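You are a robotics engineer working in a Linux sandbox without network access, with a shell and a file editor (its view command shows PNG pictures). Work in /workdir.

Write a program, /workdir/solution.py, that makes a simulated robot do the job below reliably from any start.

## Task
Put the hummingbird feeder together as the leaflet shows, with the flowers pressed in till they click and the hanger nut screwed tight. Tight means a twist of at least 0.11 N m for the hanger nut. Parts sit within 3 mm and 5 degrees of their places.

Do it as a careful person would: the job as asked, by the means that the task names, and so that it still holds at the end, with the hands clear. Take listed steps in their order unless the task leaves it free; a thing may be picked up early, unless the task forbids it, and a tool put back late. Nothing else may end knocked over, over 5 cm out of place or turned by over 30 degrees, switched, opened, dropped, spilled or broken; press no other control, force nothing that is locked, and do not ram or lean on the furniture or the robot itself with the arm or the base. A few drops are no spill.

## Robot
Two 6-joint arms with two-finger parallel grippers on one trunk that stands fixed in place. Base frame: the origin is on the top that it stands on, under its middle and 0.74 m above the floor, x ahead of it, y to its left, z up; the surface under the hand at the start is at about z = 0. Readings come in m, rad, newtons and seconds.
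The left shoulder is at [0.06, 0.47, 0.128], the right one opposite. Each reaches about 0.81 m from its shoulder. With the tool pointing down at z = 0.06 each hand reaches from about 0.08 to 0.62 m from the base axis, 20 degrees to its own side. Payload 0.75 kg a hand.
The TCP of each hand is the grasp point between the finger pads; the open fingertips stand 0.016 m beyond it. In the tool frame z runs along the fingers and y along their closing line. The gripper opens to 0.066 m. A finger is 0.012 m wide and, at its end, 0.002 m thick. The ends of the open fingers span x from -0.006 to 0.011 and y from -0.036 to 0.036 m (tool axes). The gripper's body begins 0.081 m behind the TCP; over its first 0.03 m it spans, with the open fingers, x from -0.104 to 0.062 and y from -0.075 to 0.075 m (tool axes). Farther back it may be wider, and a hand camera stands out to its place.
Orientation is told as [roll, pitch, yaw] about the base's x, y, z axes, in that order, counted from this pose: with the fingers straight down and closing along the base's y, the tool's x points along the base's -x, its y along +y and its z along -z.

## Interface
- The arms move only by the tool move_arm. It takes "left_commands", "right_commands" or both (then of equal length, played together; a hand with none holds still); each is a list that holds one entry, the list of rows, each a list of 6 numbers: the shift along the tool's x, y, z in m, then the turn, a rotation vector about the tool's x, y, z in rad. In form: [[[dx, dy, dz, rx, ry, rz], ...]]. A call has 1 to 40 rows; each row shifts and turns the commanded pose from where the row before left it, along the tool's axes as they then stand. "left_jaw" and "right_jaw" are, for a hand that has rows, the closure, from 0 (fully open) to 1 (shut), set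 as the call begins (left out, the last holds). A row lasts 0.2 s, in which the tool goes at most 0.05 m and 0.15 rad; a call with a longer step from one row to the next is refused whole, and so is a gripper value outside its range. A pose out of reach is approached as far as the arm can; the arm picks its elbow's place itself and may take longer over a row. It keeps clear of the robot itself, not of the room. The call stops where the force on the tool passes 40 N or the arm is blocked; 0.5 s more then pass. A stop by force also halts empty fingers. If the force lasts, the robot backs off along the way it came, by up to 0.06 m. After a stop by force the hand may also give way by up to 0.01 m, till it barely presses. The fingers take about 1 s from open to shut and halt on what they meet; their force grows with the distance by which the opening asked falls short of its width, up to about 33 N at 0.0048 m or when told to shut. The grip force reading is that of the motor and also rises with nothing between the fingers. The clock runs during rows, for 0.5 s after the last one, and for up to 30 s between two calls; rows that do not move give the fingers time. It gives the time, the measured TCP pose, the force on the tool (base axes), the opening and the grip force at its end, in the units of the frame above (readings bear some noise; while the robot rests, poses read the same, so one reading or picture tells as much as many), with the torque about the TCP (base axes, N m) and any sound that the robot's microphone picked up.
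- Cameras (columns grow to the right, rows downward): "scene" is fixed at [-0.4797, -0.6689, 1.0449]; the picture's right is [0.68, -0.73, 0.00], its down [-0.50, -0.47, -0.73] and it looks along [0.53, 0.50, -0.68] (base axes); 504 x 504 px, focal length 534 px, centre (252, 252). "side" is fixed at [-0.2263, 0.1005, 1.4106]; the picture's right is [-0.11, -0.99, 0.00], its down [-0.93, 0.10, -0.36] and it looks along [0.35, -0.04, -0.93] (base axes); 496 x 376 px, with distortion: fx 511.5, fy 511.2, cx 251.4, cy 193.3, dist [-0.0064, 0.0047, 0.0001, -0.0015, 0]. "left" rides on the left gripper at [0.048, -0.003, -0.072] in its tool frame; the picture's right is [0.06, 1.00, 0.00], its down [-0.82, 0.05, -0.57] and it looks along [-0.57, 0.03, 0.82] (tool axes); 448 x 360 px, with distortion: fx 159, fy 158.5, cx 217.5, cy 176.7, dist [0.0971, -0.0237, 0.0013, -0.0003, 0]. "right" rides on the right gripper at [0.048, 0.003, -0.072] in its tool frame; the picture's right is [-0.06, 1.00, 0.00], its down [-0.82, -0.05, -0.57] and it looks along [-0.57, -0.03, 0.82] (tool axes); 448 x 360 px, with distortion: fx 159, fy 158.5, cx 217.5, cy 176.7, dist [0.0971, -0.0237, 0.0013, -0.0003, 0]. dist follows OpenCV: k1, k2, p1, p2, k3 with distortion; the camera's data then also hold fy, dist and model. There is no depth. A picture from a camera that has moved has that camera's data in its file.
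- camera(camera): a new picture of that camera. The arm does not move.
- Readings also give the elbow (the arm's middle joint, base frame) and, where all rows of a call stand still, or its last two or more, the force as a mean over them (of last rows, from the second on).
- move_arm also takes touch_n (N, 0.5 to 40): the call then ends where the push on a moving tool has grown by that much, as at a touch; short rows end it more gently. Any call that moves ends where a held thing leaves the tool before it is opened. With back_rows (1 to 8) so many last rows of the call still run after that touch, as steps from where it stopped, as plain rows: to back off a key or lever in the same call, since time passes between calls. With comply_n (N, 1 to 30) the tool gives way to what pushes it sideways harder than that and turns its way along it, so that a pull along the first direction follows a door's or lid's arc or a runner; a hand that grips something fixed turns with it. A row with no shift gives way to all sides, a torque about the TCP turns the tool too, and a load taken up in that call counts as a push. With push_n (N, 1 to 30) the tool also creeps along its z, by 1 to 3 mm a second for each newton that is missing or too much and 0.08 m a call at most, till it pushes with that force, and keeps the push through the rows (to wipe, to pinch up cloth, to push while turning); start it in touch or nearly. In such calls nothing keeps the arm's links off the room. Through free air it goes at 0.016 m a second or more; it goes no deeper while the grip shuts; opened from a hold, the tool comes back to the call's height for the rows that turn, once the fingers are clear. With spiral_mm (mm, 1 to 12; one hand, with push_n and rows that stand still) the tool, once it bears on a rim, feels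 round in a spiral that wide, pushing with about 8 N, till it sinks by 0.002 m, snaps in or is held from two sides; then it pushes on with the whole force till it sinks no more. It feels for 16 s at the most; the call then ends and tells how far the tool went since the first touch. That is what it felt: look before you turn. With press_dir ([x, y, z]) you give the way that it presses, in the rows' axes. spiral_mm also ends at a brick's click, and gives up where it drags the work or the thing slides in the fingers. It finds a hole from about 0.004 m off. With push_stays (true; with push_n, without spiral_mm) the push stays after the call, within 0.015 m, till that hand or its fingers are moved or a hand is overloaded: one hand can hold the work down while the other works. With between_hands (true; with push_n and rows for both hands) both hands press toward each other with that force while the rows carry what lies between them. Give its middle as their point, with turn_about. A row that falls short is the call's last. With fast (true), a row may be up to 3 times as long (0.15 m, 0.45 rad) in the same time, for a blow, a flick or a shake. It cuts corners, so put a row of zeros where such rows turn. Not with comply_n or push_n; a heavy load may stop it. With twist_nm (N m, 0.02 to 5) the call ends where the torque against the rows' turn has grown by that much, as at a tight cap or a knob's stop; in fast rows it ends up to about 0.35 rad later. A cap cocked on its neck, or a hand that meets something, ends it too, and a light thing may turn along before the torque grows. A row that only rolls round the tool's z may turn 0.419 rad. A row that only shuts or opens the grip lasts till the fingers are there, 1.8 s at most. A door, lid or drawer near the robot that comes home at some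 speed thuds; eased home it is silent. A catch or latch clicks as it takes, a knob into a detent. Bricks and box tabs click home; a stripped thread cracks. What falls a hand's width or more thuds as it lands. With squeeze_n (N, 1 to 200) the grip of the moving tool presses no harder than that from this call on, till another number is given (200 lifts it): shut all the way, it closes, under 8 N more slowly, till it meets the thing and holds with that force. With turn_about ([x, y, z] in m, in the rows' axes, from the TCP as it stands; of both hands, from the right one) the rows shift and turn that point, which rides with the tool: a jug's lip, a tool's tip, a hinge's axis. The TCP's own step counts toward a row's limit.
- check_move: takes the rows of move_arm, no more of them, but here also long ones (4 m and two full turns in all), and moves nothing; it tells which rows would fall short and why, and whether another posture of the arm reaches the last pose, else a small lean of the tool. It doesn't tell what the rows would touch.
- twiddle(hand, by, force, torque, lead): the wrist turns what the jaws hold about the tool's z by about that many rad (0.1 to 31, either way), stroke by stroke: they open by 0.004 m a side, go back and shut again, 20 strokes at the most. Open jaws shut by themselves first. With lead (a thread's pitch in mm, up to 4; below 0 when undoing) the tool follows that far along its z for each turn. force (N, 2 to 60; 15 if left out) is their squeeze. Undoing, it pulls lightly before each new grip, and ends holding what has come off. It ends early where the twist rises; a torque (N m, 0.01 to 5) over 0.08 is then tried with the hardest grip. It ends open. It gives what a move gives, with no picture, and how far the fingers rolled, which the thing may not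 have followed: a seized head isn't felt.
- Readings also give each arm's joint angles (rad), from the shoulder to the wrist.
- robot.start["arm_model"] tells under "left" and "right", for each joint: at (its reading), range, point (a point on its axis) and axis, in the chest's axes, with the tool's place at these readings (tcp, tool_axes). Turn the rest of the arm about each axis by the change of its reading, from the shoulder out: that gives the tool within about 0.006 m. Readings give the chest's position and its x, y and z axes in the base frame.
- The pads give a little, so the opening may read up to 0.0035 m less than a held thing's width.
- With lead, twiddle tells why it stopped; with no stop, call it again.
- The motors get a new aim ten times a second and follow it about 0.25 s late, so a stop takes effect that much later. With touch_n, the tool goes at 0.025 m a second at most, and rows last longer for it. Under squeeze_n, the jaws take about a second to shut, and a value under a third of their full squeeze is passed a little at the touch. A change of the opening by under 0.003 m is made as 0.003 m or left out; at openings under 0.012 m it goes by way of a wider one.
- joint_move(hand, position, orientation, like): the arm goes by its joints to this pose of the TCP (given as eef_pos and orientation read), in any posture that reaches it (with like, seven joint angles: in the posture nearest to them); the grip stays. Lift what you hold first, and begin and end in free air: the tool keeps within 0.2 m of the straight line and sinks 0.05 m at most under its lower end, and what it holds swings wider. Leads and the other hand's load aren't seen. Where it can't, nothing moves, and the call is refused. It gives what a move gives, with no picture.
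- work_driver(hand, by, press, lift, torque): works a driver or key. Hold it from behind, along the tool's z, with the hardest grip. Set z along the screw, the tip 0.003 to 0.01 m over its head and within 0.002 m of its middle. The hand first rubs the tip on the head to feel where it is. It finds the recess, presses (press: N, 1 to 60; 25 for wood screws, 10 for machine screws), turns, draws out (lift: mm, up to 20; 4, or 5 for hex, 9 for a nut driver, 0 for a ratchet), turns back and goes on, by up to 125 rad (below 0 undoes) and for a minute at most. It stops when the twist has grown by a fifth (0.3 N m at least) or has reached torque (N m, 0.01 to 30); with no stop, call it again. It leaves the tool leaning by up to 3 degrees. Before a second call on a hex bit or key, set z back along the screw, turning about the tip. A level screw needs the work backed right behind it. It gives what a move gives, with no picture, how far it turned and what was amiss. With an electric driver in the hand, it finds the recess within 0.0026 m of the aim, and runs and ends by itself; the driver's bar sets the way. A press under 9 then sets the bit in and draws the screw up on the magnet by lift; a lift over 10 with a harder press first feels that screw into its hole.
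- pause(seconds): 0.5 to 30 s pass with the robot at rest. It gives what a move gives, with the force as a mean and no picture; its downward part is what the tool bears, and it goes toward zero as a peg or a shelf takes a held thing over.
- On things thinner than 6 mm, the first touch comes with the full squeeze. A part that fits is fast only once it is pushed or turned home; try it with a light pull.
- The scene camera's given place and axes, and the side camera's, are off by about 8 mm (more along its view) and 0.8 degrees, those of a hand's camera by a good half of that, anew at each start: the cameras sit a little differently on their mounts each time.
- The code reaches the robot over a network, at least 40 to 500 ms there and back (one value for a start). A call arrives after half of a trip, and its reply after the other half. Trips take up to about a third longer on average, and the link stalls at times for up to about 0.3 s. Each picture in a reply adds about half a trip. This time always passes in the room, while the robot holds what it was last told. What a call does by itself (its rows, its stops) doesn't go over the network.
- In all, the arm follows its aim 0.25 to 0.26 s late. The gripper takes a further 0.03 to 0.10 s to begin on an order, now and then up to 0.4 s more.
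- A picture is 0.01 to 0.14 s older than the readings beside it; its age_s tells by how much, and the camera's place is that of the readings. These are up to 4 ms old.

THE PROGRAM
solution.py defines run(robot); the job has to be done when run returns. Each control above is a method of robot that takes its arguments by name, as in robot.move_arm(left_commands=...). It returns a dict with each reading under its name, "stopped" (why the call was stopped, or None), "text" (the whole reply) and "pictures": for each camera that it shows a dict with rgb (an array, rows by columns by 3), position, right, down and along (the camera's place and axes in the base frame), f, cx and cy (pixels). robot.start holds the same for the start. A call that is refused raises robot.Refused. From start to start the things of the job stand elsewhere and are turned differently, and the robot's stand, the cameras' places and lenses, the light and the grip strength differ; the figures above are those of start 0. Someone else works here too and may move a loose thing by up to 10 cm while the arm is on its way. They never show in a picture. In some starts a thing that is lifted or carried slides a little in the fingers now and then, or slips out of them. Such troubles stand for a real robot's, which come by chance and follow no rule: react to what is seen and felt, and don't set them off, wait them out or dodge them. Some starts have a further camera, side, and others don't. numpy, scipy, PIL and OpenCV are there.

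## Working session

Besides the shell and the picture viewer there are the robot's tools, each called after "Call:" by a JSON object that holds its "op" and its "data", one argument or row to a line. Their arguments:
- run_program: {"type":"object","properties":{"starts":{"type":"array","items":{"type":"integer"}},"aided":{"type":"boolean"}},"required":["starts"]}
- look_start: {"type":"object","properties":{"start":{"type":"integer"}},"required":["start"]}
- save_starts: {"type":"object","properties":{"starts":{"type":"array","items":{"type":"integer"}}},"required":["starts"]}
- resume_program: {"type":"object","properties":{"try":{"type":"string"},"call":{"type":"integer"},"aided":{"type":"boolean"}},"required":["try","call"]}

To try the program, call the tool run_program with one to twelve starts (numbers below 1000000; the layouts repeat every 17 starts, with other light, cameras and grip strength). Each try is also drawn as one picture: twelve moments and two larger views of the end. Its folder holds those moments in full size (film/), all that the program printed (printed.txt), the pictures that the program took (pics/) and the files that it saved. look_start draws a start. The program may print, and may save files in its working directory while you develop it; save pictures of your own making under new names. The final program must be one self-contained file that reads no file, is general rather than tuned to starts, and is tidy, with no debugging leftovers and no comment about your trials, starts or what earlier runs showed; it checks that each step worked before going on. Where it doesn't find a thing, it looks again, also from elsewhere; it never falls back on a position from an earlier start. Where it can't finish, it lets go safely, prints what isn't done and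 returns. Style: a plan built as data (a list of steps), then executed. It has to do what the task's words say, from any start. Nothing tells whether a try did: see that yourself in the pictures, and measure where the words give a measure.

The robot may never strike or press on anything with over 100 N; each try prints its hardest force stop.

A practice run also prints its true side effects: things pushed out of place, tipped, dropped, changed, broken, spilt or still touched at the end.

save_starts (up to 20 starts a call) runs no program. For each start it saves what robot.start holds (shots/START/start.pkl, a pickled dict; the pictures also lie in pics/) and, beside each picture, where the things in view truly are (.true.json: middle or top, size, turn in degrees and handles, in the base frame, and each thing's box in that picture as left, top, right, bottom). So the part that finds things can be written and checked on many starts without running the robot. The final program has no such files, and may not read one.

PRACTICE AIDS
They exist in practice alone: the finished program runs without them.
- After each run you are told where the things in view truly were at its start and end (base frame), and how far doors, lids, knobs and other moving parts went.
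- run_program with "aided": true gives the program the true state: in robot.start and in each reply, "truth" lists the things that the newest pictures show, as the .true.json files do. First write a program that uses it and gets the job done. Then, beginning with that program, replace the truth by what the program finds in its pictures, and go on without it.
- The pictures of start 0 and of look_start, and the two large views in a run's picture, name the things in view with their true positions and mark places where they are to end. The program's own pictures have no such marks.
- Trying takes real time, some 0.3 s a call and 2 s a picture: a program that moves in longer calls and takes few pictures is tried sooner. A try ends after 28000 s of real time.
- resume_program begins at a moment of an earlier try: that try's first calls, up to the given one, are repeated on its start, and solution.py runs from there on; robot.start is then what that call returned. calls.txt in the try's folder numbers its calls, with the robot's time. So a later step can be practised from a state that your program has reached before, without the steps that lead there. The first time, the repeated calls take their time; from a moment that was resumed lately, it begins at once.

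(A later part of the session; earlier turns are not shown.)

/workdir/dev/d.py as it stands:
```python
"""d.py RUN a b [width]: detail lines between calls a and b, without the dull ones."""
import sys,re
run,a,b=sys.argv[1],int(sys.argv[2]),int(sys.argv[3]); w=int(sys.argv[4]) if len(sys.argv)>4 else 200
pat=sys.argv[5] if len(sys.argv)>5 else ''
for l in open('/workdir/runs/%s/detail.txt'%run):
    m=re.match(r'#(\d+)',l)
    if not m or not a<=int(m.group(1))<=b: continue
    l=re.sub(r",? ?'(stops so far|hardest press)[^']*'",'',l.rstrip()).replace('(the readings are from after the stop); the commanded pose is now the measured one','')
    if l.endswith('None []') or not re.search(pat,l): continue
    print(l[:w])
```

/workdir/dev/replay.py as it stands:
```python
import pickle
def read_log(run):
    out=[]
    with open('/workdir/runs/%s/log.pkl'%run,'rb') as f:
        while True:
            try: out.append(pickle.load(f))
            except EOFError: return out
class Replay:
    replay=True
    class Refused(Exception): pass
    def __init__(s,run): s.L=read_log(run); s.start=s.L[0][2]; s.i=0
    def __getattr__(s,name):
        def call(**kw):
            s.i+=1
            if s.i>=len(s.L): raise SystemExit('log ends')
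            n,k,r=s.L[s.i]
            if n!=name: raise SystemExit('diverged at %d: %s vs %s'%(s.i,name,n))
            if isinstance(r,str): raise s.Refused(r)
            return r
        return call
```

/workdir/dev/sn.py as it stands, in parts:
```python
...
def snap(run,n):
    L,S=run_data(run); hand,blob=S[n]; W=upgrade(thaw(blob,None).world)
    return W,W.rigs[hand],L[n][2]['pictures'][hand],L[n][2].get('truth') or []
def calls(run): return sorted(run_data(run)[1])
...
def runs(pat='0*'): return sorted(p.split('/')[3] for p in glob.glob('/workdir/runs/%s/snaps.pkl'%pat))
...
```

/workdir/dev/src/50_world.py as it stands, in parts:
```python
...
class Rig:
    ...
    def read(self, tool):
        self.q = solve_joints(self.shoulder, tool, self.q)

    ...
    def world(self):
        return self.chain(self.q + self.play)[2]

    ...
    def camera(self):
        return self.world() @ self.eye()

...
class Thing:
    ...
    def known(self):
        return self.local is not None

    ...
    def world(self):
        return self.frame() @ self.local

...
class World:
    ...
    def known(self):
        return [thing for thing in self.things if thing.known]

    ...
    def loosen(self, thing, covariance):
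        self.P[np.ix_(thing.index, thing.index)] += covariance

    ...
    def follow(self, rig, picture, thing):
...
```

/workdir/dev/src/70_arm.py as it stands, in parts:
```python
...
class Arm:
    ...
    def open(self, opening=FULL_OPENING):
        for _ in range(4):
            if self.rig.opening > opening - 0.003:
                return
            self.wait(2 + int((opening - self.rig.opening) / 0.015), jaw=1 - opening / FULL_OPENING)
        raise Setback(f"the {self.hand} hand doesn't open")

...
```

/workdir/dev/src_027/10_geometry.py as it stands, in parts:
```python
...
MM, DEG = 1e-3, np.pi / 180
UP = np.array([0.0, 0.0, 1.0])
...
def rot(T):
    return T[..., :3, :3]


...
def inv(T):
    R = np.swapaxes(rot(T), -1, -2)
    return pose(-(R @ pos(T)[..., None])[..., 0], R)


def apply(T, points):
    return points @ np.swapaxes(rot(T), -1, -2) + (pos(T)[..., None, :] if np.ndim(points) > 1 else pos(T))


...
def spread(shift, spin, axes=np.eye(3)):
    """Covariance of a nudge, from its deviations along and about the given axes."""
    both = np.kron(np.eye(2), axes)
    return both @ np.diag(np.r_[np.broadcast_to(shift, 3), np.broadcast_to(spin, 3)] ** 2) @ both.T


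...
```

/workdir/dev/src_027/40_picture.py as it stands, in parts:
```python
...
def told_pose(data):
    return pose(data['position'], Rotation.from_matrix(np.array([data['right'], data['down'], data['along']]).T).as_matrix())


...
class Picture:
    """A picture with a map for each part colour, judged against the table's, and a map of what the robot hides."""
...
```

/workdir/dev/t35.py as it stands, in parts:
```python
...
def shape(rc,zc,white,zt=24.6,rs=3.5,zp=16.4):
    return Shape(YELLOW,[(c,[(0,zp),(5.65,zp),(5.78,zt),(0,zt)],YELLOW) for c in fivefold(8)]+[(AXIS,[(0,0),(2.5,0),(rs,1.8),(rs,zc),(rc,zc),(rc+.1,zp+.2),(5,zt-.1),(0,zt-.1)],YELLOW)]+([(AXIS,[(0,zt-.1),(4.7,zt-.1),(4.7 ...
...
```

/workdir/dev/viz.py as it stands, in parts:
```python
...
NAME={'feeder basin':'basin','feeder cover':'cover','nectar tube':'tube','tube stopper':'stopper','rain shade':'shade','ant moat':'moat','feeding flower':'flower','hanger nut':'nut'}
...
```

```bash
cd /workdir/dev; cat src/30_shapes_core.py; sed -n 1,123p src/10_geometry.py | grep -E '^def |^[A-Z]' ; cat src/20_kinematics.py | grep -E '^def |^[A-Z]'
```

```text
class Shape:
    """A part as a union of solids of revolution about its z, with round marks and straight bars; sizes are in mm."""

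    def __init__(self, colour, solids, marks=(), bars=(), loose=(), rests=(), five=False):
        self.colour, self.five = colour, five
        faces, corners = [], []
        for centre, profile, hue in solids:
            profile = np.array(profile, float) * MM
            first = len(faces)
            for k, a in enumerate(profile):
                faces.append((*np.multiply(centre, MM), *a, *profile[(k + 1) % len(profile)], hue))
                corners.append((first + (k - 1) % len(profile), first + k))
        faces, self.corners = np.array(faces), np.array(corners)
        self.centre, self.a, self.b, self.hue = faces[:, :2], faces[:, 2:4], faces[:, 4:6], faces[:, 6].astype(int)
        self.length = np.linalg.norm(self.b - self.a, axis=1)
        self.run = unit(self.b - self.a)
        self.normal = self.run[:, ::-1] * [1, -1]
        self.marks, self.bars = marks, np.array(bars, float).reshape(-1, 7) * MM
        self.loose = np.array(loose, float).reshape(-1, 2) * MM
        self.rests = [turn(1, tilt * DEG) @ turn(2, FIFTH / 2 * (tilt > 0)) for tilt in rests]
        swept = [np.array(profile, float) * MM + np.outer([r > 0 for r, _ in profile], [np.linalg.norm(centre) * MM, 0])
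                 for centre, profile, _ in solids] + [self.loose] * (len(loose) > 0)
        self.radius, self.height = np.concatenate(swept).max(0)
        self.middle = UP * min(self.height / 2, 0.045)
        around = heading(np.arange(20) * np.pi / 10)
        rims = [np.r_[c, z] + r * around for c, (r, z) in zip(self.centre, self.a)]
        self.hull = np.concatenate(rims + [UP * z + r * around for r, z in self.loose])
        self.size = np.linalg.norm(self.hull - self.middle, axis=1).max()
        inside = np.zeros((int((self.height + 2 * GRID_REACH) / GRID), int((self.radius + GRID_REACH) / GRID)), np.uint8)
        for profile in swept:
            cv2.fillPoly(inside, [np.int32(np.round((profile + [0, GRID_REACH]) / GRID))], 1)
        self.field = GRID * np.subtract(*(cv2.distanceTransform(m, cv2.DIST_L2, 0) for m in (1 - inside, inside)))

    def distance(self, X):
        """Signed distance of points from the part, as if it were spun about its axis."""
        row = np.clip((X[..., 2] + GRID_REACH) / GRID + 0.5, 0, len(self.field) - 1).astype(int)
        column = np.minimum(np.hypot(X[..., 0], X[..., 1]) / GRID + 0.5, self.field.shape[1] - 1).astype(int)
        return self.field[row, column]

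    def resting(self, place, R, floor=0.0):
        """The pose in which the part, turned by R, lies on a level floor with its middle over a place."""
        return pose(np.r_[place[:2] - (R @ self.middle)[:2], floor - (self.hull @ R[2]).min()], R)

    def settled(self, R):
        """How the part comes to rest when it is let go on a floor turned by R."""
        rest = min(self.rests[:3], key=lambda rest: abs(np.arccos(rest[2, 2]) - angle_between(R[:, 2], UP)))
        return swing(R[:, 2], turn(2, azimuth(R[:, 2])) @ rest[:, 2]) @ R

    def cast(self, eye, rays):
        """Distance along each unit ray from the eye to the surface (inf for a miss)."""
        o = eye[:2] - self.centre
        nr, nz = self.normal.T
        h, dz = (self.normal * self.a).sum(1) - nz * eye[2], rays[:, 2:]
        A = nr ** 2 * (1 - dz ** 2) - (nz * dz) ** 2
        B = nr ** 2 * (rays[:, :2] @ o.T) + h * nz * dz
        D = B * B - A * (nr ** 2 * (o ** 2).sum(1) - h * h)
        root = np.sqrt(np.maximum(D, 0))
        A = np.where(np.abs(A) < 1e-12, 1e-12, A)
        best = np.full(len(rays), np.inf)
        for t in ((-B - root) / A, (-B + root) / A):
            r = np.hypot(o[:, 0] + t * rays[:, :1], o[:, 1] + t * rays[:, 1:2]) - self.a[:, 0]
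            z = eye[2] + t * dz - self.a[:, 1]
            along = r * self.run[:, 0] + z * self.run[:, 1]
            hit = (t > 0) & (along >= 0) & (along <= self.length) & (np.abs(r * nr + z * nz) < 2e-5)
            best = np.minimum(best, np.where(hit, t, np.inf).min(1))
        return best

    def edges(self, eye, focal):
        """Edge points in view from the eye: place, outward direction, kind, hue and whether they show the spin."""
        pixel = np.linalg.norm(eye - self.middle) / focal
        spacing = max(2 * pixel, self.radius / 22)
        found = []

        def circle(centre, r, z):
            count = int(np.clip(2 * np.pi * r / spacing, 12, 140))
            out = heading(np.arange(count) * 2 * np.pi / count)
            return np.r_[centre, z] + out * r, out

        def add(P, tangent, hint, kind, hue, centre):
            rows = np.empty((len(P), 12))
            rows[:, :3], rows[:, 3:6], rows[:, 6:9], rows[:, 9], rows[:, 10:] = P, tangent, hint, kind, (hue, np.any(centre))
            found.append(rows)

        for i, j in self.corners:
            (r, z), n, m = self.a[j], self.normal[i], self.normal[j]
            if r == 0 or n[0] * m[1] - n[1] * m[0] <= 0:
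                continue
            P, out = circle(self.centre[j], r, z)
            back = unit(eye - P)
            front = [(out * back).sum(1) * v[0] + back[:, 2] * v[1] for v in (n, m)]
            contour = (front[0] > 0) != (front[1] > 0)
            keep = contour | ((np.minimum(*front) > 0.25) & (n @ m < 0.3))
            add(P[keep], out[keep][:, [1, 0, 2]] * [-1, 1, 0], out[keep] * (n + m)[0] + UP * (n + m)[1],
                np.where(contour, STEP, CREASE)[keep], self.hue[j], self.centre[j])
        for j in np.nonzero((self.normal[:, 0] > 0.05) & (self.length > 2 * pixel))[0]:
            o, (nr, nz) = eye[:2] - self.centre[j], self.normal[j]
            cosine = (nr * self.a[j, 0] - nz * (eye[2] - self.a[j, 1])) / (nr * np.linalg.norm(o) + 1e-9)
            count = int(self.length[j] / spacing) + 1
            rz = self.a[j] + np.outer((np.arange(count) + 0.5) / count, self.b[j] - self.a[j])
            for sign in (-1, 1) if abs(cosine) < 1 else ():
                out = heading(azimuth(o) + sign * np.arccos(cosine))
                add(np.r_[self.centre[j], 0] + rz[:, :1] * out + rz[:, 1:] * UP, self.run[j, 0] * out + self.run[j, 1] * UP,
                    nr * out + nz * UP, STEP, self.hue[j], self.centre[j])
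        for centre, r, z, kind, hue in self.marks:
            P, out = circle(np.multiply(centre, MM), r * MM, z * MM)
            if unit(eye - P.mean(0))[2] > 0.3 and r * MM > 1.2 * pixel:
                add(P, out[:, [1, 0, 2]] * [-1, 1, 0], out, kind, hue, centre)
        for bar in self.bars:
            P = np.linspace(bar[:3], bar[3:6], 4)
            side = unit(np.cross(bar[3:6] - bar[:3], P - eye))
            for sign in (-1, 1):
                add(P + sign * side * bar[6], bar[3:6] - bar[:3], sign * side, STEP, self.colour, True)
        found = np.concatenate(found)
        P, (kind, hue, spun) = found[:, :3], found[:, 9:].T.astype(int)
        side = unit(np.cross(found[:, 3:6], P - eye))
        side *= np.where((side * found[:, 6:9]).sum(1) < 0, -1, 1)[:, None]
        depth = np.linalg.norm(P - eye, axis=1)
        near, far = (self.cast(eye, unit(P + side * (depth * px / focal)[:, None] - eye)) for px in (0.3, 2.0))
        seen = (near > depth - 1.5 * MM) & (far > depth - 3 * MM - 3 * pixel)
        if len(self.loose):
            to_loop = UP * self.loose[:, 1].mean() - eye
            seen &= np.linalg.norm(np.cross(unit(P - eye), to_loop), axis=1) > self.loose[:, 0].max()
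        kind = np.where((kind == STEP) & np.isinf(far), OUTLINE, kind)
        return P[seen], side[seen], kind[seen], hue[seen], spun[seen] > 0


def hoop(radius, z, thickness):
    """Profile of a round wire bent to a ring."""
    steps = (np.arange(12) + 0.5) * np.pi / 6
    return np.c_[radius + 1.02 * thickness * np.cos(steps), z + 1.02 * thickness * np.sin(steps)]


def fivefold(radius):
    return [radius * heading(k * FIFTH)[:2] for k in range(5)]


MM, DEG = 1e-3, np.pi / 180
UP = np.array([0.0, 0.0, 1.0])
COMPASS = np.array([[1.0, 0, 0], [0, 1, 0], [-1, 0, 0], [0, -1, 0]])
def unit(v):
def wrap(angle, period=2 * np.pi):
def heading(angle):
def azimuth(v):
def turn(axis, angle):
def exp_rot(vector):
def log_rot(R):
def swing(a, b):
def angle_between(a, b):
def pose(p=(0, 0, 0), R=np.eye(3)):
def pos(T):
def rot(T):
def axis_of(T):
def inv(T):
def apply(T, points):
def shifted(T, by):
def twists(axes, point=None):
def nudged(T, by):
def nudges(frame, point):
def spread(shift, spin, axes=np.eye(3)):
def pivoted(covariance, lever):
def facing(z):
HANDS = ('left', 'right')
UPPER_ARM, FOREARM, HAND_LENGTH = np.array([0.05955, 0.0, 0.3]), 0.3, 0.1997
LINK_TO_TOOL = np.array([[0.0, 0, 1], [0, 1, 0], [-1, 0, 0]])
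TOOL_DOWN = np.diag([-1.0, 1, -1])
JOINT_LOW = np.array([-2.6, -1.6, 0.42, -2.85, 0.2, -2.88])
JOINT_HIGH = np.array([2.6, 1.15, 2.85, 2.85, 2.1, 2.88])
JOINT_LEVERS = np.array([0.5, 0.5, 0.4, 0.2, 0.22, 0.11])
def linkage(shoulder, q):
def solve_joints(shoulder, T, like=None):
def tool_axes(yaw, pitch):
def read_tool(reply, hand):
def mirror(hand):
def read_joints(reply, hand):
```

```bash
cd /workdir/dev; python3 vv.py 030_start24 473,476 2>&1 | tail -2; cp /tmp/a.png /tmp/b.png; python3 vv.py 030_start32 392,402,527; cat vv.py
```

```text
"""vv.py RUN n,n,n [x0,y0,x1,y1 (half-size px)] [zoom] [cols]: overlay crops into /tmp/a.png"""
import sys, glob, cv2, numpy as np
from common import grid
run=glob.glob('/workdir/runs/%s*'%sys.argv[1])[0]; box=eval(sys.argv[3]) if len(sys.argv)>3 else (0,0,448,260); k=float(sys.argv[4]) if len(sys.argv)>4 else 1
ims=[]
for n in sys.argv[2].split(','):
    a=cv2.imread(glob.glob(run+'/v%04d_*.jpg'%int(n))[0])[2*box[1]:2*box[3],2*box[0]:2*box[2]]
    a=cv2.resize(a,None,fx=k,fy=k,interpolation=cv2.INTER_CUBIC if k>1 else cv2.INTER_AREA); cv2.putText(a,n,(3,16),0,.6,(255,255,255),2); ims.append(a)
cv2.imwrite('/tmp/a.png',grid(ims,int(sys.argv[5]) if len(sys.argv)>5 else 2))
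```

View /tmp/b.png

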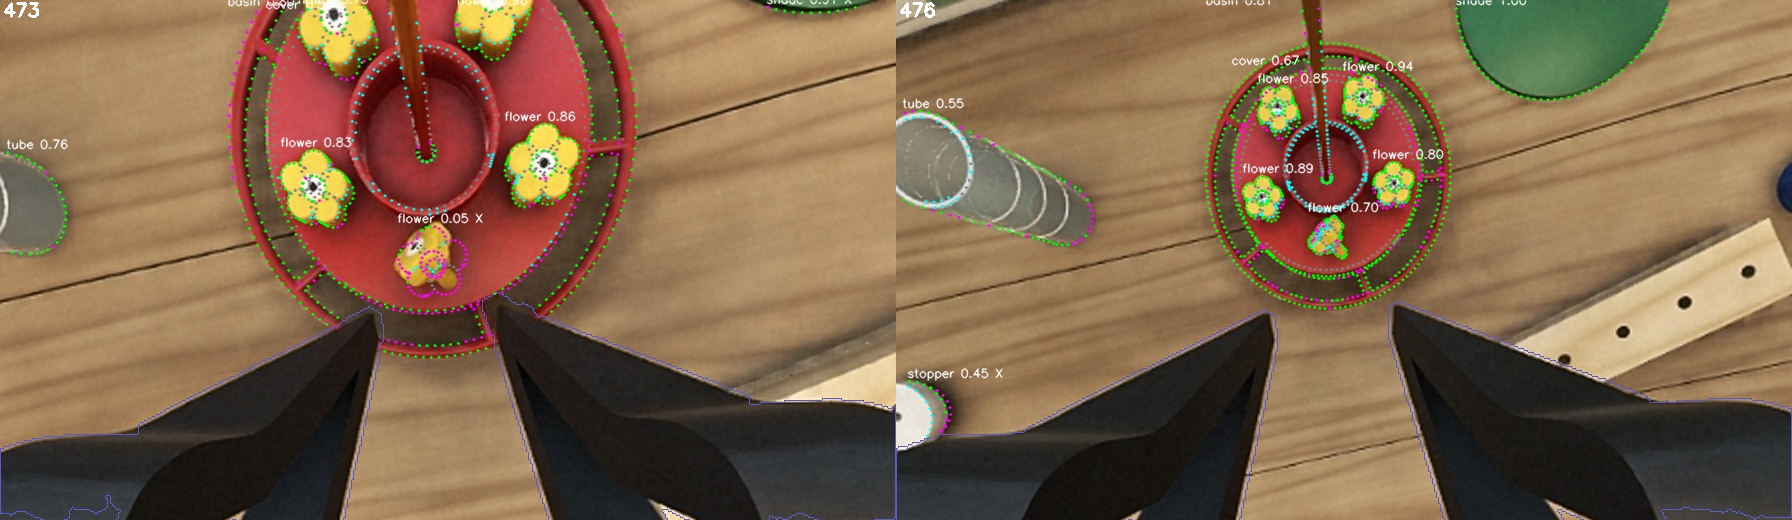

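View /tmp/a.png

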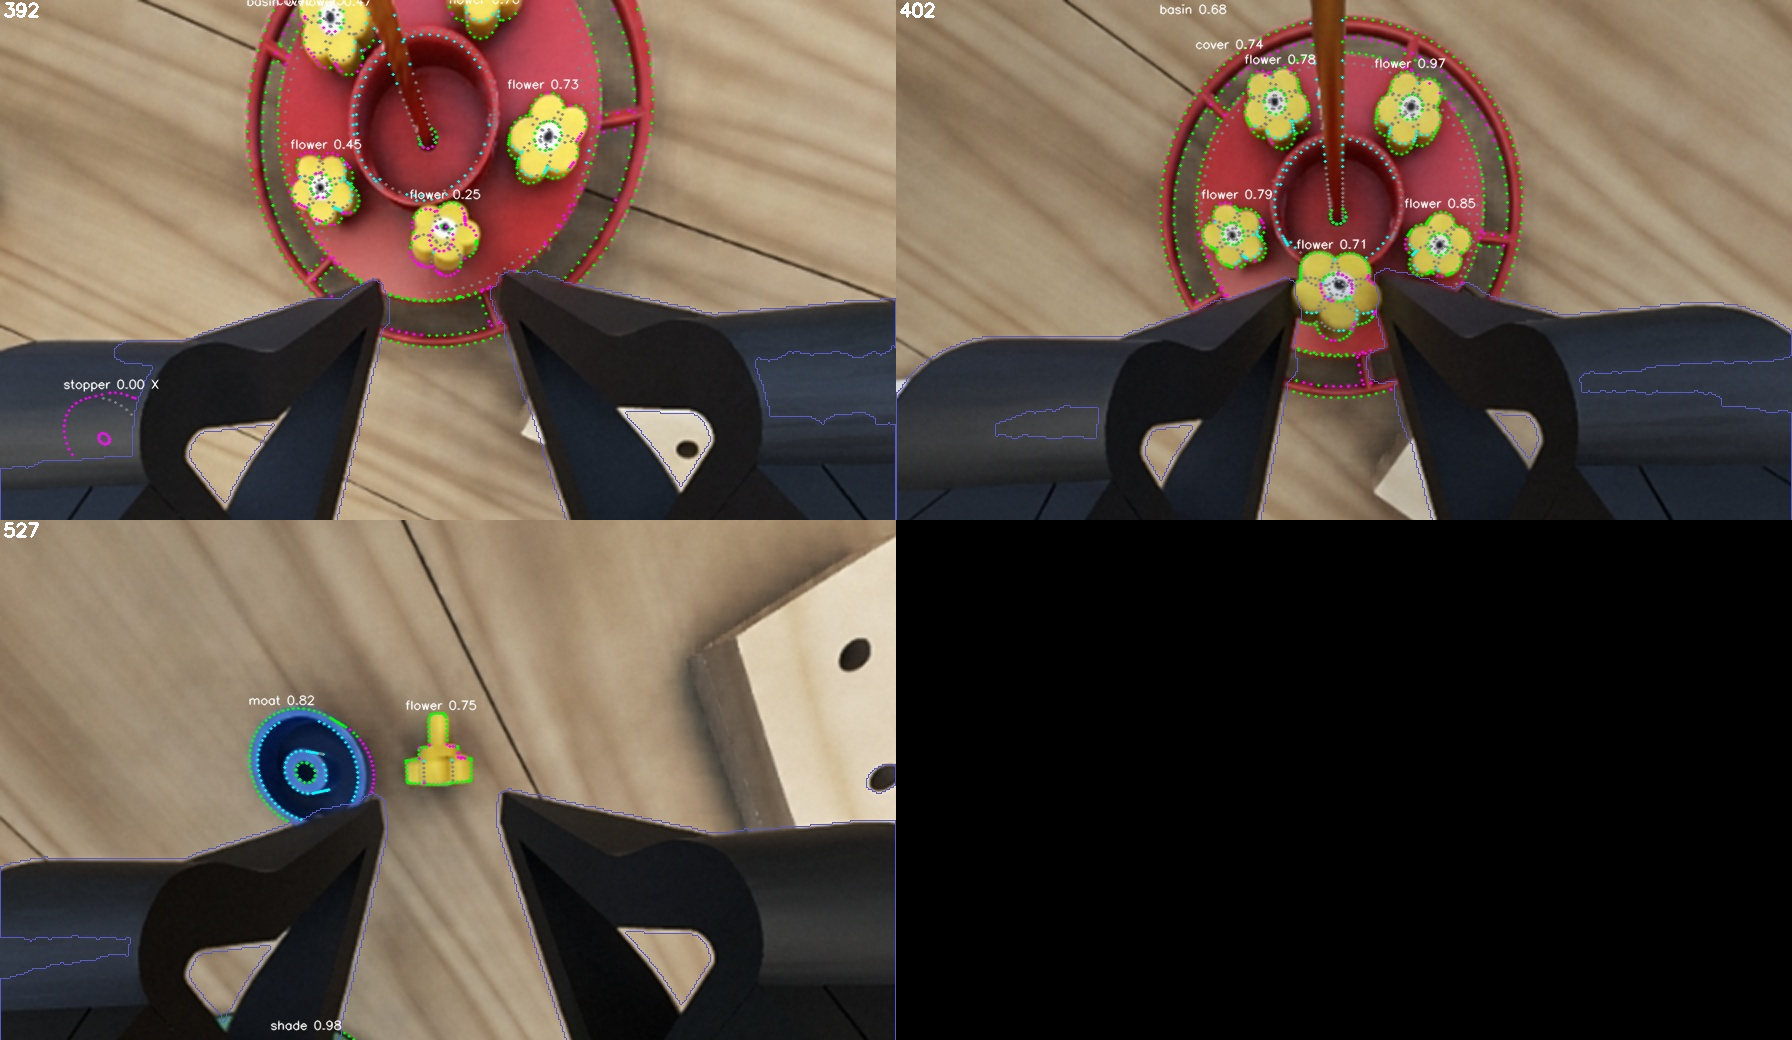

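```bash
cd /workdir/dev; cat > t45.py <<'EOF'
import re,glob,sys,numpy as np
for f in sorted(glob.glob('/workdir/runs/%s*/detail.txt'%sys.argv[1])):
    out=[];cur=''
    for l in open(f):
        m=re.match(r'#(\d+)\s+PECK flower aim \[(.*?)\] got \[(.*?)\] True',l)
        if m: cur='[%.0f]'%float(m[3].split()[2])
        if 'snap' in l and cur: cur+=' *'
        m=re.match(r'#(\d+)\s+press (\d+) \w+ \[(.*?)\]',l)
        if m and cur:
            cur+=' %s:%.1f'%(m[2],float(m[3].split()[2])-20.8)
            if m[2]=='0': out.append(cur); cur=''
    print(f.split('/')[3][9:],' | '.join(out))
EOF
python3 t45.py 030; python3 d.py 030_start16 395 600 170 | grep -v 'look.*MISS$' | cut -c1-210
```

```text
1 [6] * 7:-0.8 0:-0.8 | [29] 7:-0.3 0:0.1 | [6] * 0:-0.4 | [6] * 7:-0.1 0:-0.1 | [5] * 7:-0.1 0:1.0
12 [5] * 7:-1.0 0:-0.9 | [4] * 0:-0.8 | [4] * 7:-1.0 0:-0.3 | [6] 7:-0.8 * 12:-1.4 0:-0.8 | [5] * 7:-0.8 0:-0.6
16 [5] * 0:-1.2 | [4] * 7:-0.5 0:-0.6 | [4] * 7:-0.6 0:-0.6 | [24] 7:0.2 0:0.9 | [5] 7:0.4 12:0.6 17:0.6 22:1.2 0:2.0
2 [5] 7:-0.4 12:-0.6 17:-0.5 22:-0.7 28:-0.4 0:0.5 | [5] * 7:-1.2 0:-1.1 | [6] * 0:0.3 | [5] * 7:-1.0 0:-0.8 | [5] * 7:-0.3 0:0.0
20 [29] * 7:-0.9 0:-0.8 | [3] * 0:-1.2 | [4] * 7:-0.1 0:-0.2 | [3] * 7:-0.9 0:-0.9 | [4] * 7:-1.2 0:-0.8
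24 [11] * 7:-0.6 0:-0.3 | [5] * 0:-1.2 | [5] * 7:0.0 0:-0.2 | [3] * 7:-1.9 0:-1.6 | [15] 7:9.5 0:9.6
25 [4] * 0:-0.5 | [4] * 7:-1.5 0:-1.2 | [5] * 7:-1.5 0:-1.4 | [5] * 0:0.0 | [3] * 7:-1.8 0:-1.5
28 [4] * 7:-0.9 0:-0.7 | [5] 7:-1.1 12:-1.0 17:-1.1 22:-0.8 0:0.1 | [4] * 7:-1.8 0:-1.2 | [4] * 7:-0.5 0:-0.2 | [5] * 7:1.1 0:1.6
32 [4] * 0:0.2 | [4] * 0:-0.8 | [5] * 7:-1.1 0:-0.8 | [6] * 0:-0.3 | [7] 7:5.6 12:5.5 17:5.6 22:5.5 28:5.2 0:5.0
5 [5] * 7:-1.4 0:-1.0 | [3] * 7:-2.0 0:-1.6 | [4] * 7:-2.0 0:-1.2 | [6] * 7:-0.6 0:-0.5 | [5] * 7:-1.7 0:-1.7
6 [4] * 7:-0.9 0:-0.2 | [5] * 0:-0.4 | [6] * 0:-1.5 | [4] * 0:-0.8 | [6] * 0:0.8
9 [4] * 0:-0.2 | [5] * 7:0.1 0:0.6 | [4] * 7:-0.9 0:-0.5 | [3] * 7:-0.6 0:-0.2 | [5] * 7:-0.5 0:0.2
#403   PECK tube aim [ 0.  0. 15.] got [-0.1  0.2  7.1] True F [0.3, -0.2, 1.8]
#410 LEFT tube@basin p[ 0.8  0.3 31.8] tilt 0.1 az -12 spin 17.9 sup 0.94/0.84 TRUE [411, 115, 74] foot 0.031 tilt 0
#410 STEP put the tube into the collar True t 576.5 real 69 cpu 3
#415 look left w66.0  MISS st
#421 look left w66.0  MISS st
#428 look left w66.0 ba0.73 tu0.78 MISS st
#428 APPROACH stopper@table p[446.9 464.4  18.9] tilt 169.1 az -83 spin -14.6 sup None TRUE [442, 459, 9] foot 0.0 tilt 0 left pitch -54 final False q [ 0.48  0.51  1.79 
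#435 look left w51.3 tu0.79 MISS st,fl stopper@left p[-2.4 -0.1  5.6] tilt 169.6 az -84 spin 27.6 sup None TRUE [440, 460, 53] foot 0.044 tilt 0
#435 SETBACK the stopper can't be put in its place as it is held ['<lambda>', 'stack', 'bring', 'carry', 'best_frame']
#438 look left w51.3 ba0.57 MISS co,sh,st,fl,fl stopper@left p[-2.4 -0.1  5.6] tilt 169.7 az -85 spin 27.6 sup None TRUE [440, 460, 98] foot 0.089 tilt 1
#442 look left w51.3  MISS co,sh,st,fl,fl stopper@left p[-2.4 -0.1  5.6] tilt 179.6 az 159 spin 27.6 sup None TRUE [213, 96, 51] foot 0.037 tilt 11
#451 look left w66.0 st0.79 MISS co,sh,fl,fl
#451 PUT stopper@table p[217.5  92.3   0. ] tilt 0.0 az 19 spin -0.1 sup 0.79/1.00 TRUE [214, 95, 9] foot 0.0 tilt 0
#456 look left w66.0 ba0.71 st0.96 MISS co,sh,fl,fl
#456 APPROACH stopper@table p[217.6  93.1   0. ] tilt 0.0 az 41 spin 0.8 sup 0.96/1.00 TRUE [214, 95, 9] foot 0.0 tilt 0 left pitch 36 final True q [-0.8   0.27  1.97 -0.
#462 look left w51.1 st0.88 MISS co,sh,fl,fl stopper@left p[-4.7  0.2 20.5] tilt 0.1 az 173 spin 18.2 sup 0.88/0.92 TRUE [214, 95, 45] foot 0.036 tilt 1
#466 look left w51.1 ba0.76 co0.71 sh1.00 st0.97 tu1.00 fl0.96 fl0.91 fl0.87 MISS fl stopper@left p[-5.5  0.2 21.6] tilt 0.8 az -65 spin 18.3 sup 0.97/0.83 TRUE [442, 23,
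#470 look left w51.1 ba0.76 sh1.00 st0.98 MISS fl stopper@left p[-6.2  0.1 22.6] tilt 0.2 az -79 spin 18.3 sup 0.98/0.84 TRUE [409, 115, 206] foot 0.197 tilt 1
#477   PECK stopper aim [ 0.   0.  85.6] got [ 0.2  0.4 79.6] True F [-0.3, -0.4, 2.5]
#484   PECK stopper aim [ 0.   0.  67.6] got [ 0.1 -0.2 60.3] True F [0.5, 0.8, 2.3]
#493   PECK stopper aim [0.  0.  7.5] got [-0.  -0.4  4.9] False F [-0.8, 2.0, 6.2]
#499   PECK stopper aim [0. 1. 5.] got [ 0.4 -0.2  4.7] False F [-0.7, -1.1, 7.6]
#505   PECK stopper aim [-0.5  1.5  5. ] got [0.1 0.8 4.6] False F [-0.6, 0.3, 6.1]
#508 look left w51.1 ba0.90 co0.71 sh1.00 st0.94 fl1.00 fl0.97 MISS  stopper@left p[-6.8  0.2 23.5] tilt 0.2 az 157 spin 18.4 sup 0.94/0.76 TRUE [410, 116, 126] foot 0.11
#515   PECK stopper aim [-1.5  0.5  5. ] got [-0.8 -0.2  3.4] False F [1.7, 0.6, 5.3]
#521   PECK stopper aim [-0.5  2.   5. ] got [0.1 1.1 3.4] False F [2.4, -0.9, 9.7]
#527   PECK stopper aim [-2.   0.5  5. ] got [-1.4  0.2  3.3] False F [0.2, -0.4, 4.3]
#530 look left w51.1 ba0.86 co0.67 sh1.00 st0.95 fl1.00 fl1.00 MISS  stopper@left p[-7.1  0.2 24. ] tilt 0.3 az 61 spin 18.5 sup 0.95/0.72 TRUE [408, 116, 125] foot 0.117
#537   PECK stopper aim [-1.   1.5  5. ] got [-1.   0.7  2.7] False F [1.5, 0.3, 6.5]
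#544   PECK stopper aim [0. 2. 5.] got [-0.1  0.8  2.7] False F [0.5, 0.5, 8.7]
#550   PECK stopper aim [-2.  -1.5  5. ] got [-0.9 -1.3  3.2] False F [1.0, 3.2, 6.6]
#553 look left w51.1 ba0.87 co0.66 sh1.00 st0.95 fl0.93 fl1.00 MISS  stopper@left p[-7.5  0.2 24.5] tilt 0.4 az 60 spin 18.7 sup 0.95/0.68 TRUE [409, 114, 126] foot 0.117
#560   PECK stopper aim [0.  2.5 5. ] got [-0.2  0.9  2.3] False F [1.9, -1.4, 4.7]
#567   PECK stopper aim [-2.5  0.5  5. ] got [-2.3 -0.2  2.4] False F [1.4, 1.7, 5.0]
#575   PECK stopper aim [1.  2.5 5. ] got [0.5 1.6 2. ] False F [1.2, -0.7, 8.5]
#578 look left w51.1 ba0.83 co0.81 sh1.00 st0.91 fl0.96 fl1.00 MISS  stopper@left p[-7.7  0.2 24.9] tilt 0.4 az 59 spin 18.6 sup 0.91/0.76 TRUE [411, 117, 125] foot 0.117
#578 SETBACK the stopper doesn't go in ['<lambda>', 'stack', 'descend', 'enter']
#581 look left w51.1 ba0.79 sh1.00 st0.96 MISS  stopper@left p[-7.9  0.1 25.1] tilt 0.1 az 4 spin 18.7 sup 0.96/0.84 TRUE [412, 119, 217] foot 0.208 tilt 0
#586 look left w51.1 st0.95 MISS  stopper@left p[-8.   0.1 25.2] tilt 0.3 az 119 spin 18.7 sup 0.95/0.84 TRUE [156, 39, 50] foot 0.041 tilt 0
#593 PUT stopper@table p[158.8  39.9   0. ] tilt 0.0 az -15 spin 24.0 sup 0.98/1.00 TRUE [156, 41, 9] foot 0.0 tilt 0
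#596 APPROACH stopper@table p[158.8  39.9   0. ] tilt 0.0 az -42 spin 24.0 sup 0.97/1.00 TRUE [156, 41, 9] foot 0.0 tilt 0 left pitch 36 final True q [-1.05  0.64  1.34 -
```

```bash
cd /workdir/dev; cat > t46.py <<'EOF'
import sys,collections
from sn import *
R=collections.defaultdict(list)
for run in runs(sys.argv[1]):
    for n in calls(run):
        W,rig,data,tr=snap(run,n)
        t=next((t for t in W.known() if t.holder is rig),None)
        if not t or t.kind=='basin': continue
        c=[o for o in tr if NAME.get(o['name'])==t.kind]
        if not c: continue
        e=[]; pic=None
        for s in (0,2.5):
            W,rig,data,tr=snap(run,n); t=next(t for t in W.known() if t.holder is rig)
            rig.read(told_pose(data)@inv(rig.mount))
            pic=pic or Picture(data['rgb'],rig.lens,rig.camera())
            W.loosen(t,spread([0,0,s*MM],0,rot(rig.world()).T)); t.match=None; W.follow(rig,pic,t)
            p=apply(t.world(),UP*t.shape.height/2); o=min(c,key=lambda o:np.linalg.norm(p-o['centre']))
            e.append((p[2]-o['centre'][2])*1e3)
        if t.match and abs(e[0])<25: R[t.kind].append(e+[run[9:]+'#%d'%n])
for k,v in R.items():
    a=np.array([x[:2] for x in v]); m=np.median(a,0)
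    print(k,len(v),'median',m.round(1),'mad',np.median(abs(a-m),0).round(1),'p95',np.percentile(abs(a-m),95,axis=0).round(1),[(x[2],round(x[0],1),round(x[1],1)) for x in v if max(abs(x[0]-m[0]),abs(x[1]-m[1]))>3.5][:14])
EOF
python3 t46.py '027_start1*' > o1.txt 2>&1 & python3 t46.py '02[67]_start[02-9]' | sed 's/np.float64//g'; wait; sed 's/np.float64//g' o1.txt; for s in 16 2 28; do python3 d.py 030_start$s 0 900 150 'press|snap|STEP press|LEFT fl' | grep -A14 -B3 'press 17' | head -22; done
```

```text
cover 29 median [ 0.1 -0. ] mad [0.3 0.3] p95 [0.9 1. ] []
flower 124 median [-0.3 -0.4] mad [0.5 0.8] p95 [1.6 2.7] [('0#276', (-0.4), (-4.0)), ('8#369', (3.6), (3.9)), ('8#372', (1.1), (3.2))]
tube 15 median [0.2 0.1] mad [0.3 0.3] p95 [0.7 0.7] []
stopper 16 median [0.5 0.5] mad [0.3 0.3] p95 [0.7 0.8] []
shade 18 median [0.  0.1] mad [0.3 0.3] p95 [0.9 0.9] []
moat 18 median [0.  0.2] mad [0.5 0.5] p95 [1.5 2.8] [('3#478', (0.0), (-9.9))]
nut 27 median [0.9 1.2] mad [0.4 0.5] p95 [1.6 3.5] [('3#516', (-0.9), (-2.3)), ('7#530', (21.9), (22.1))]
cover 21 median [0.1 0.2] mad [0.3 0.4] p95 [0.8 1.1] []
flower 115 median [0.1 0.2] mad [0.5 0.6] p95 [1.5 2.4] [('11#299', (3.6), (4.6))]
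tube 16 median [0.7 0.7] mad [0.4 0.4] p95 [0.8 1.2] []
stopper 15 median [0.3 0.4] mad [0.3 0.3] p95 [1.5 1. ] []
shade 17 median [0.2 0.3] mad [0.5 0.4] p95 [1.  1.2] []
moat 18 median [0.  0.1] mad [0.3 0.3] p95 [0.9 0.9] []
nut 48 median [0.7 0.9] mad [0.6 0.8] p95 [4.  4.4] [('1#756', (2.2), (5.4)), ('1#760', (1.6), (5.2)), ('1#987', (-24.0), (-24.0)), ('1#993', (-5.3), (-0.7)), ('1#996', (-3.9), (-3.5))]
#299 STEP press in flower 4 of 5 True t 417.4 real 99 cpu 4
#350   press 7 True [421.5  64.8  21.2] F [6.1, 8.1, 12.7]
#351   press 12 True [421.4  63.8  21.4] F [0.0, 4.9, 19.6]
#352   press 17 True [421.8  63.7  21.4] F [7.0, 14.2, 24.8]
#353   press 22 True [421.9  62.6  22. ] F [-2.5, 9.3, 31.6]
#354   press 0 True [421.6  62.3  22.8] F [-1.8, -2.7, -0.1]
#358 LEFT flower@cover p[-39.4 -27.9   2.7] tilt 0.6 az -169 spin -21.9 sup 0.87/1.00 TRUE [416, 68, 34] foot 0.021 tilt 0
#365   t=514.5 move_arm None ['heard: snap']
#365   press 7 True [419.4  66.7  47.8] F [2.0, 5.4, 11.8]
#366   press 0 True [419.5  66.6  48.3] F [-0.2, -0.9, 0.3]
#369 STEP press in flower 5 of 5 True t 518.5 real 157 cpu 6
#846   press 0 True [402.1 136.8 194.2] F [0.9, 0.0, -0.1]
#856   press 5 True [401.5 133.3 196.2] F [3.3, -4.3, 10.7]
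#861   press 0 True [402.1 133.9 195. ] F [1.7, -2.1, 0.1]
#870   press 5 True [401.3 132.  198. ] F [-2.2, 0.0, 5.7]
#875   press 0 True [403.7 133.2 197. ] F [-3.3, 2.3, 0.5]
#883   press 5 True [402.4 134.1 196.4] F [2.0, -1.7, 6.6]
#888   press 0 True [402.  134.2 195.4] F [0.3, 0.0, -2.7]
#138   press 7 True [308.8 -31.5  20.4] F [0.0, 3.9, 10.0]
#139   press 12 True [308.9 -32.2  20.2] F [-0.7, 6.8, 17.3]
#140   press 17 True [309.3 -32.4  20.3] F [0.1, 8.6, 23.1]
#141   press 22 True [309.3 -32.4  20.1] F [-2.5, 9.3, 28.3]
#142   press 28 True [309.7 -32.7  20.4] F [1.2, 17.0, 35.6]
#143   press 0 True [309.3 -32.9  21.3] F [1.5, 0.1, 2.3]
#147 LEFT flower@cover p[ 14.8 -46.    3. ] tilt 0.3 az -87 spin 9.3 sup 0.92/1.00 TRUE [303, -29, 34] foot 0.021 tilt 0
#155   t=248.8 move_arm None ['heard: snap']
#155   press 7 True [306. -33.  47.] F [-1.8, 0.6, 10.2]
#156   press 0 True [305.8 -33.1  47.4] F [-1.3, -1.9, -0.3]
#159 STEP press in flower 1 of 5 True t 252.9 real 110 cpu 7
#188   t=296.2 move_arm None ['heard: snap']
#188   press 7 True [251.4 -13.2  19.6] F [2.6, 2.6, 7.8]
#189   press 0 True [251.4 -13.4  19.7] F [-0.5, 0.4, 0.4]
#193 LEFT flower@cover p[-38.7 -28.2   1. ] tilt 0.2 az -101 spin 10.8 sup 0.86/1.00 TRUE [249, -12, 33] foot 0.02 tilt 0
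#193 STEP press in flower 2 of 5 True t 301.3 real 59 cpu 4
#217   t=339.1 move_arm None ['heard: snap']
#139 STEP press in flower 1 of 5 True t 216.7 real 64 cpu 4
#170   press 7 True [394.6 -33.7  19.7] F [2.0, 4.2, 10.8]
#171   press 12 True [394.8 -34.4  19.8] F [-0.9, 5.7, 14.9]
#172   press 17 True [395.1 -34.8  19.7] F [1.4, 9.4, 22.8]
#173   press 22 True [395.4 -36.6  20. ] F [3.5, 12.1, 29.4]
#174   press 0 True [395.4 -36.1  20.9] F [-2.5, -3.5, 2.4]
#178 LEFT flower@cover p[-39.  -28.7   2.3] tilt 0.2 az 165 spin -30.6 sup 0.92/1.00 TRUE [387, -27, 34] foot 0.021 tilt 0
#207   t=313.5 move_arm None ['heard: snap']
#207   press 7 True [342.5  -7.2  19. ] F [3.0, 1.8, 10.3]
#208   press 0 True [343.   -7.2  19.6] F [0.4, 2.0, 1.3]
#212 LEFT flower@cover p[-38.8  28.2   0.9] tilt 0.1 az 19 spin -25.3 sup 0.92/1.00 TRUE [337, 0, 33] foot 0.02 tilt 0
#212 STEP press in flower 2 of 5 True t 318.5 real 138 cpu 8
#220   t=341.6 move_arm None ['heard: snap']
#220   press 7 True [391.8 -34.6  46.1] F [2.9, 4.7, 11.1]
#221   press 0 True [391.7 -35.   46.5] F [-0.9, -1.6, 2.8]
#224 STEP press in flower 3 of 5 True t 345.6 real 29 cpu 1
#278   t=423.8 move_arm None ['heard: snap']
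#278   press 7 True [345.1 -11.8  20.3] F [3.3, 3.6, 11.9]
```

```bash
cd /workdir/dev; python3 vv.py 030_start16 415,421,428,435,438,456 0,0,448,260 0.75 3; python3 d.py 030_start16 0 70 250 'SURVEY'
```

```text
#56 SURVEY basin [ 2.6 -2.5  0.2] tilt 0/0 n22; cover [ 3.3 -2.4 -0.6] tilt 0/0 n13; shade [ 2.1 -5.1 -1. ] tilt 0/0 n17; stopper [ 4.4 -2.7 -0.5] tilt 0/0 n8; moat [ 0.3 -4.1  0. ] tilt 0/0 n8; tube [ 3.1 -3.9 -0.3] tilt 0/0 n13; nut [ 1.5 -5.1 -0. 
```

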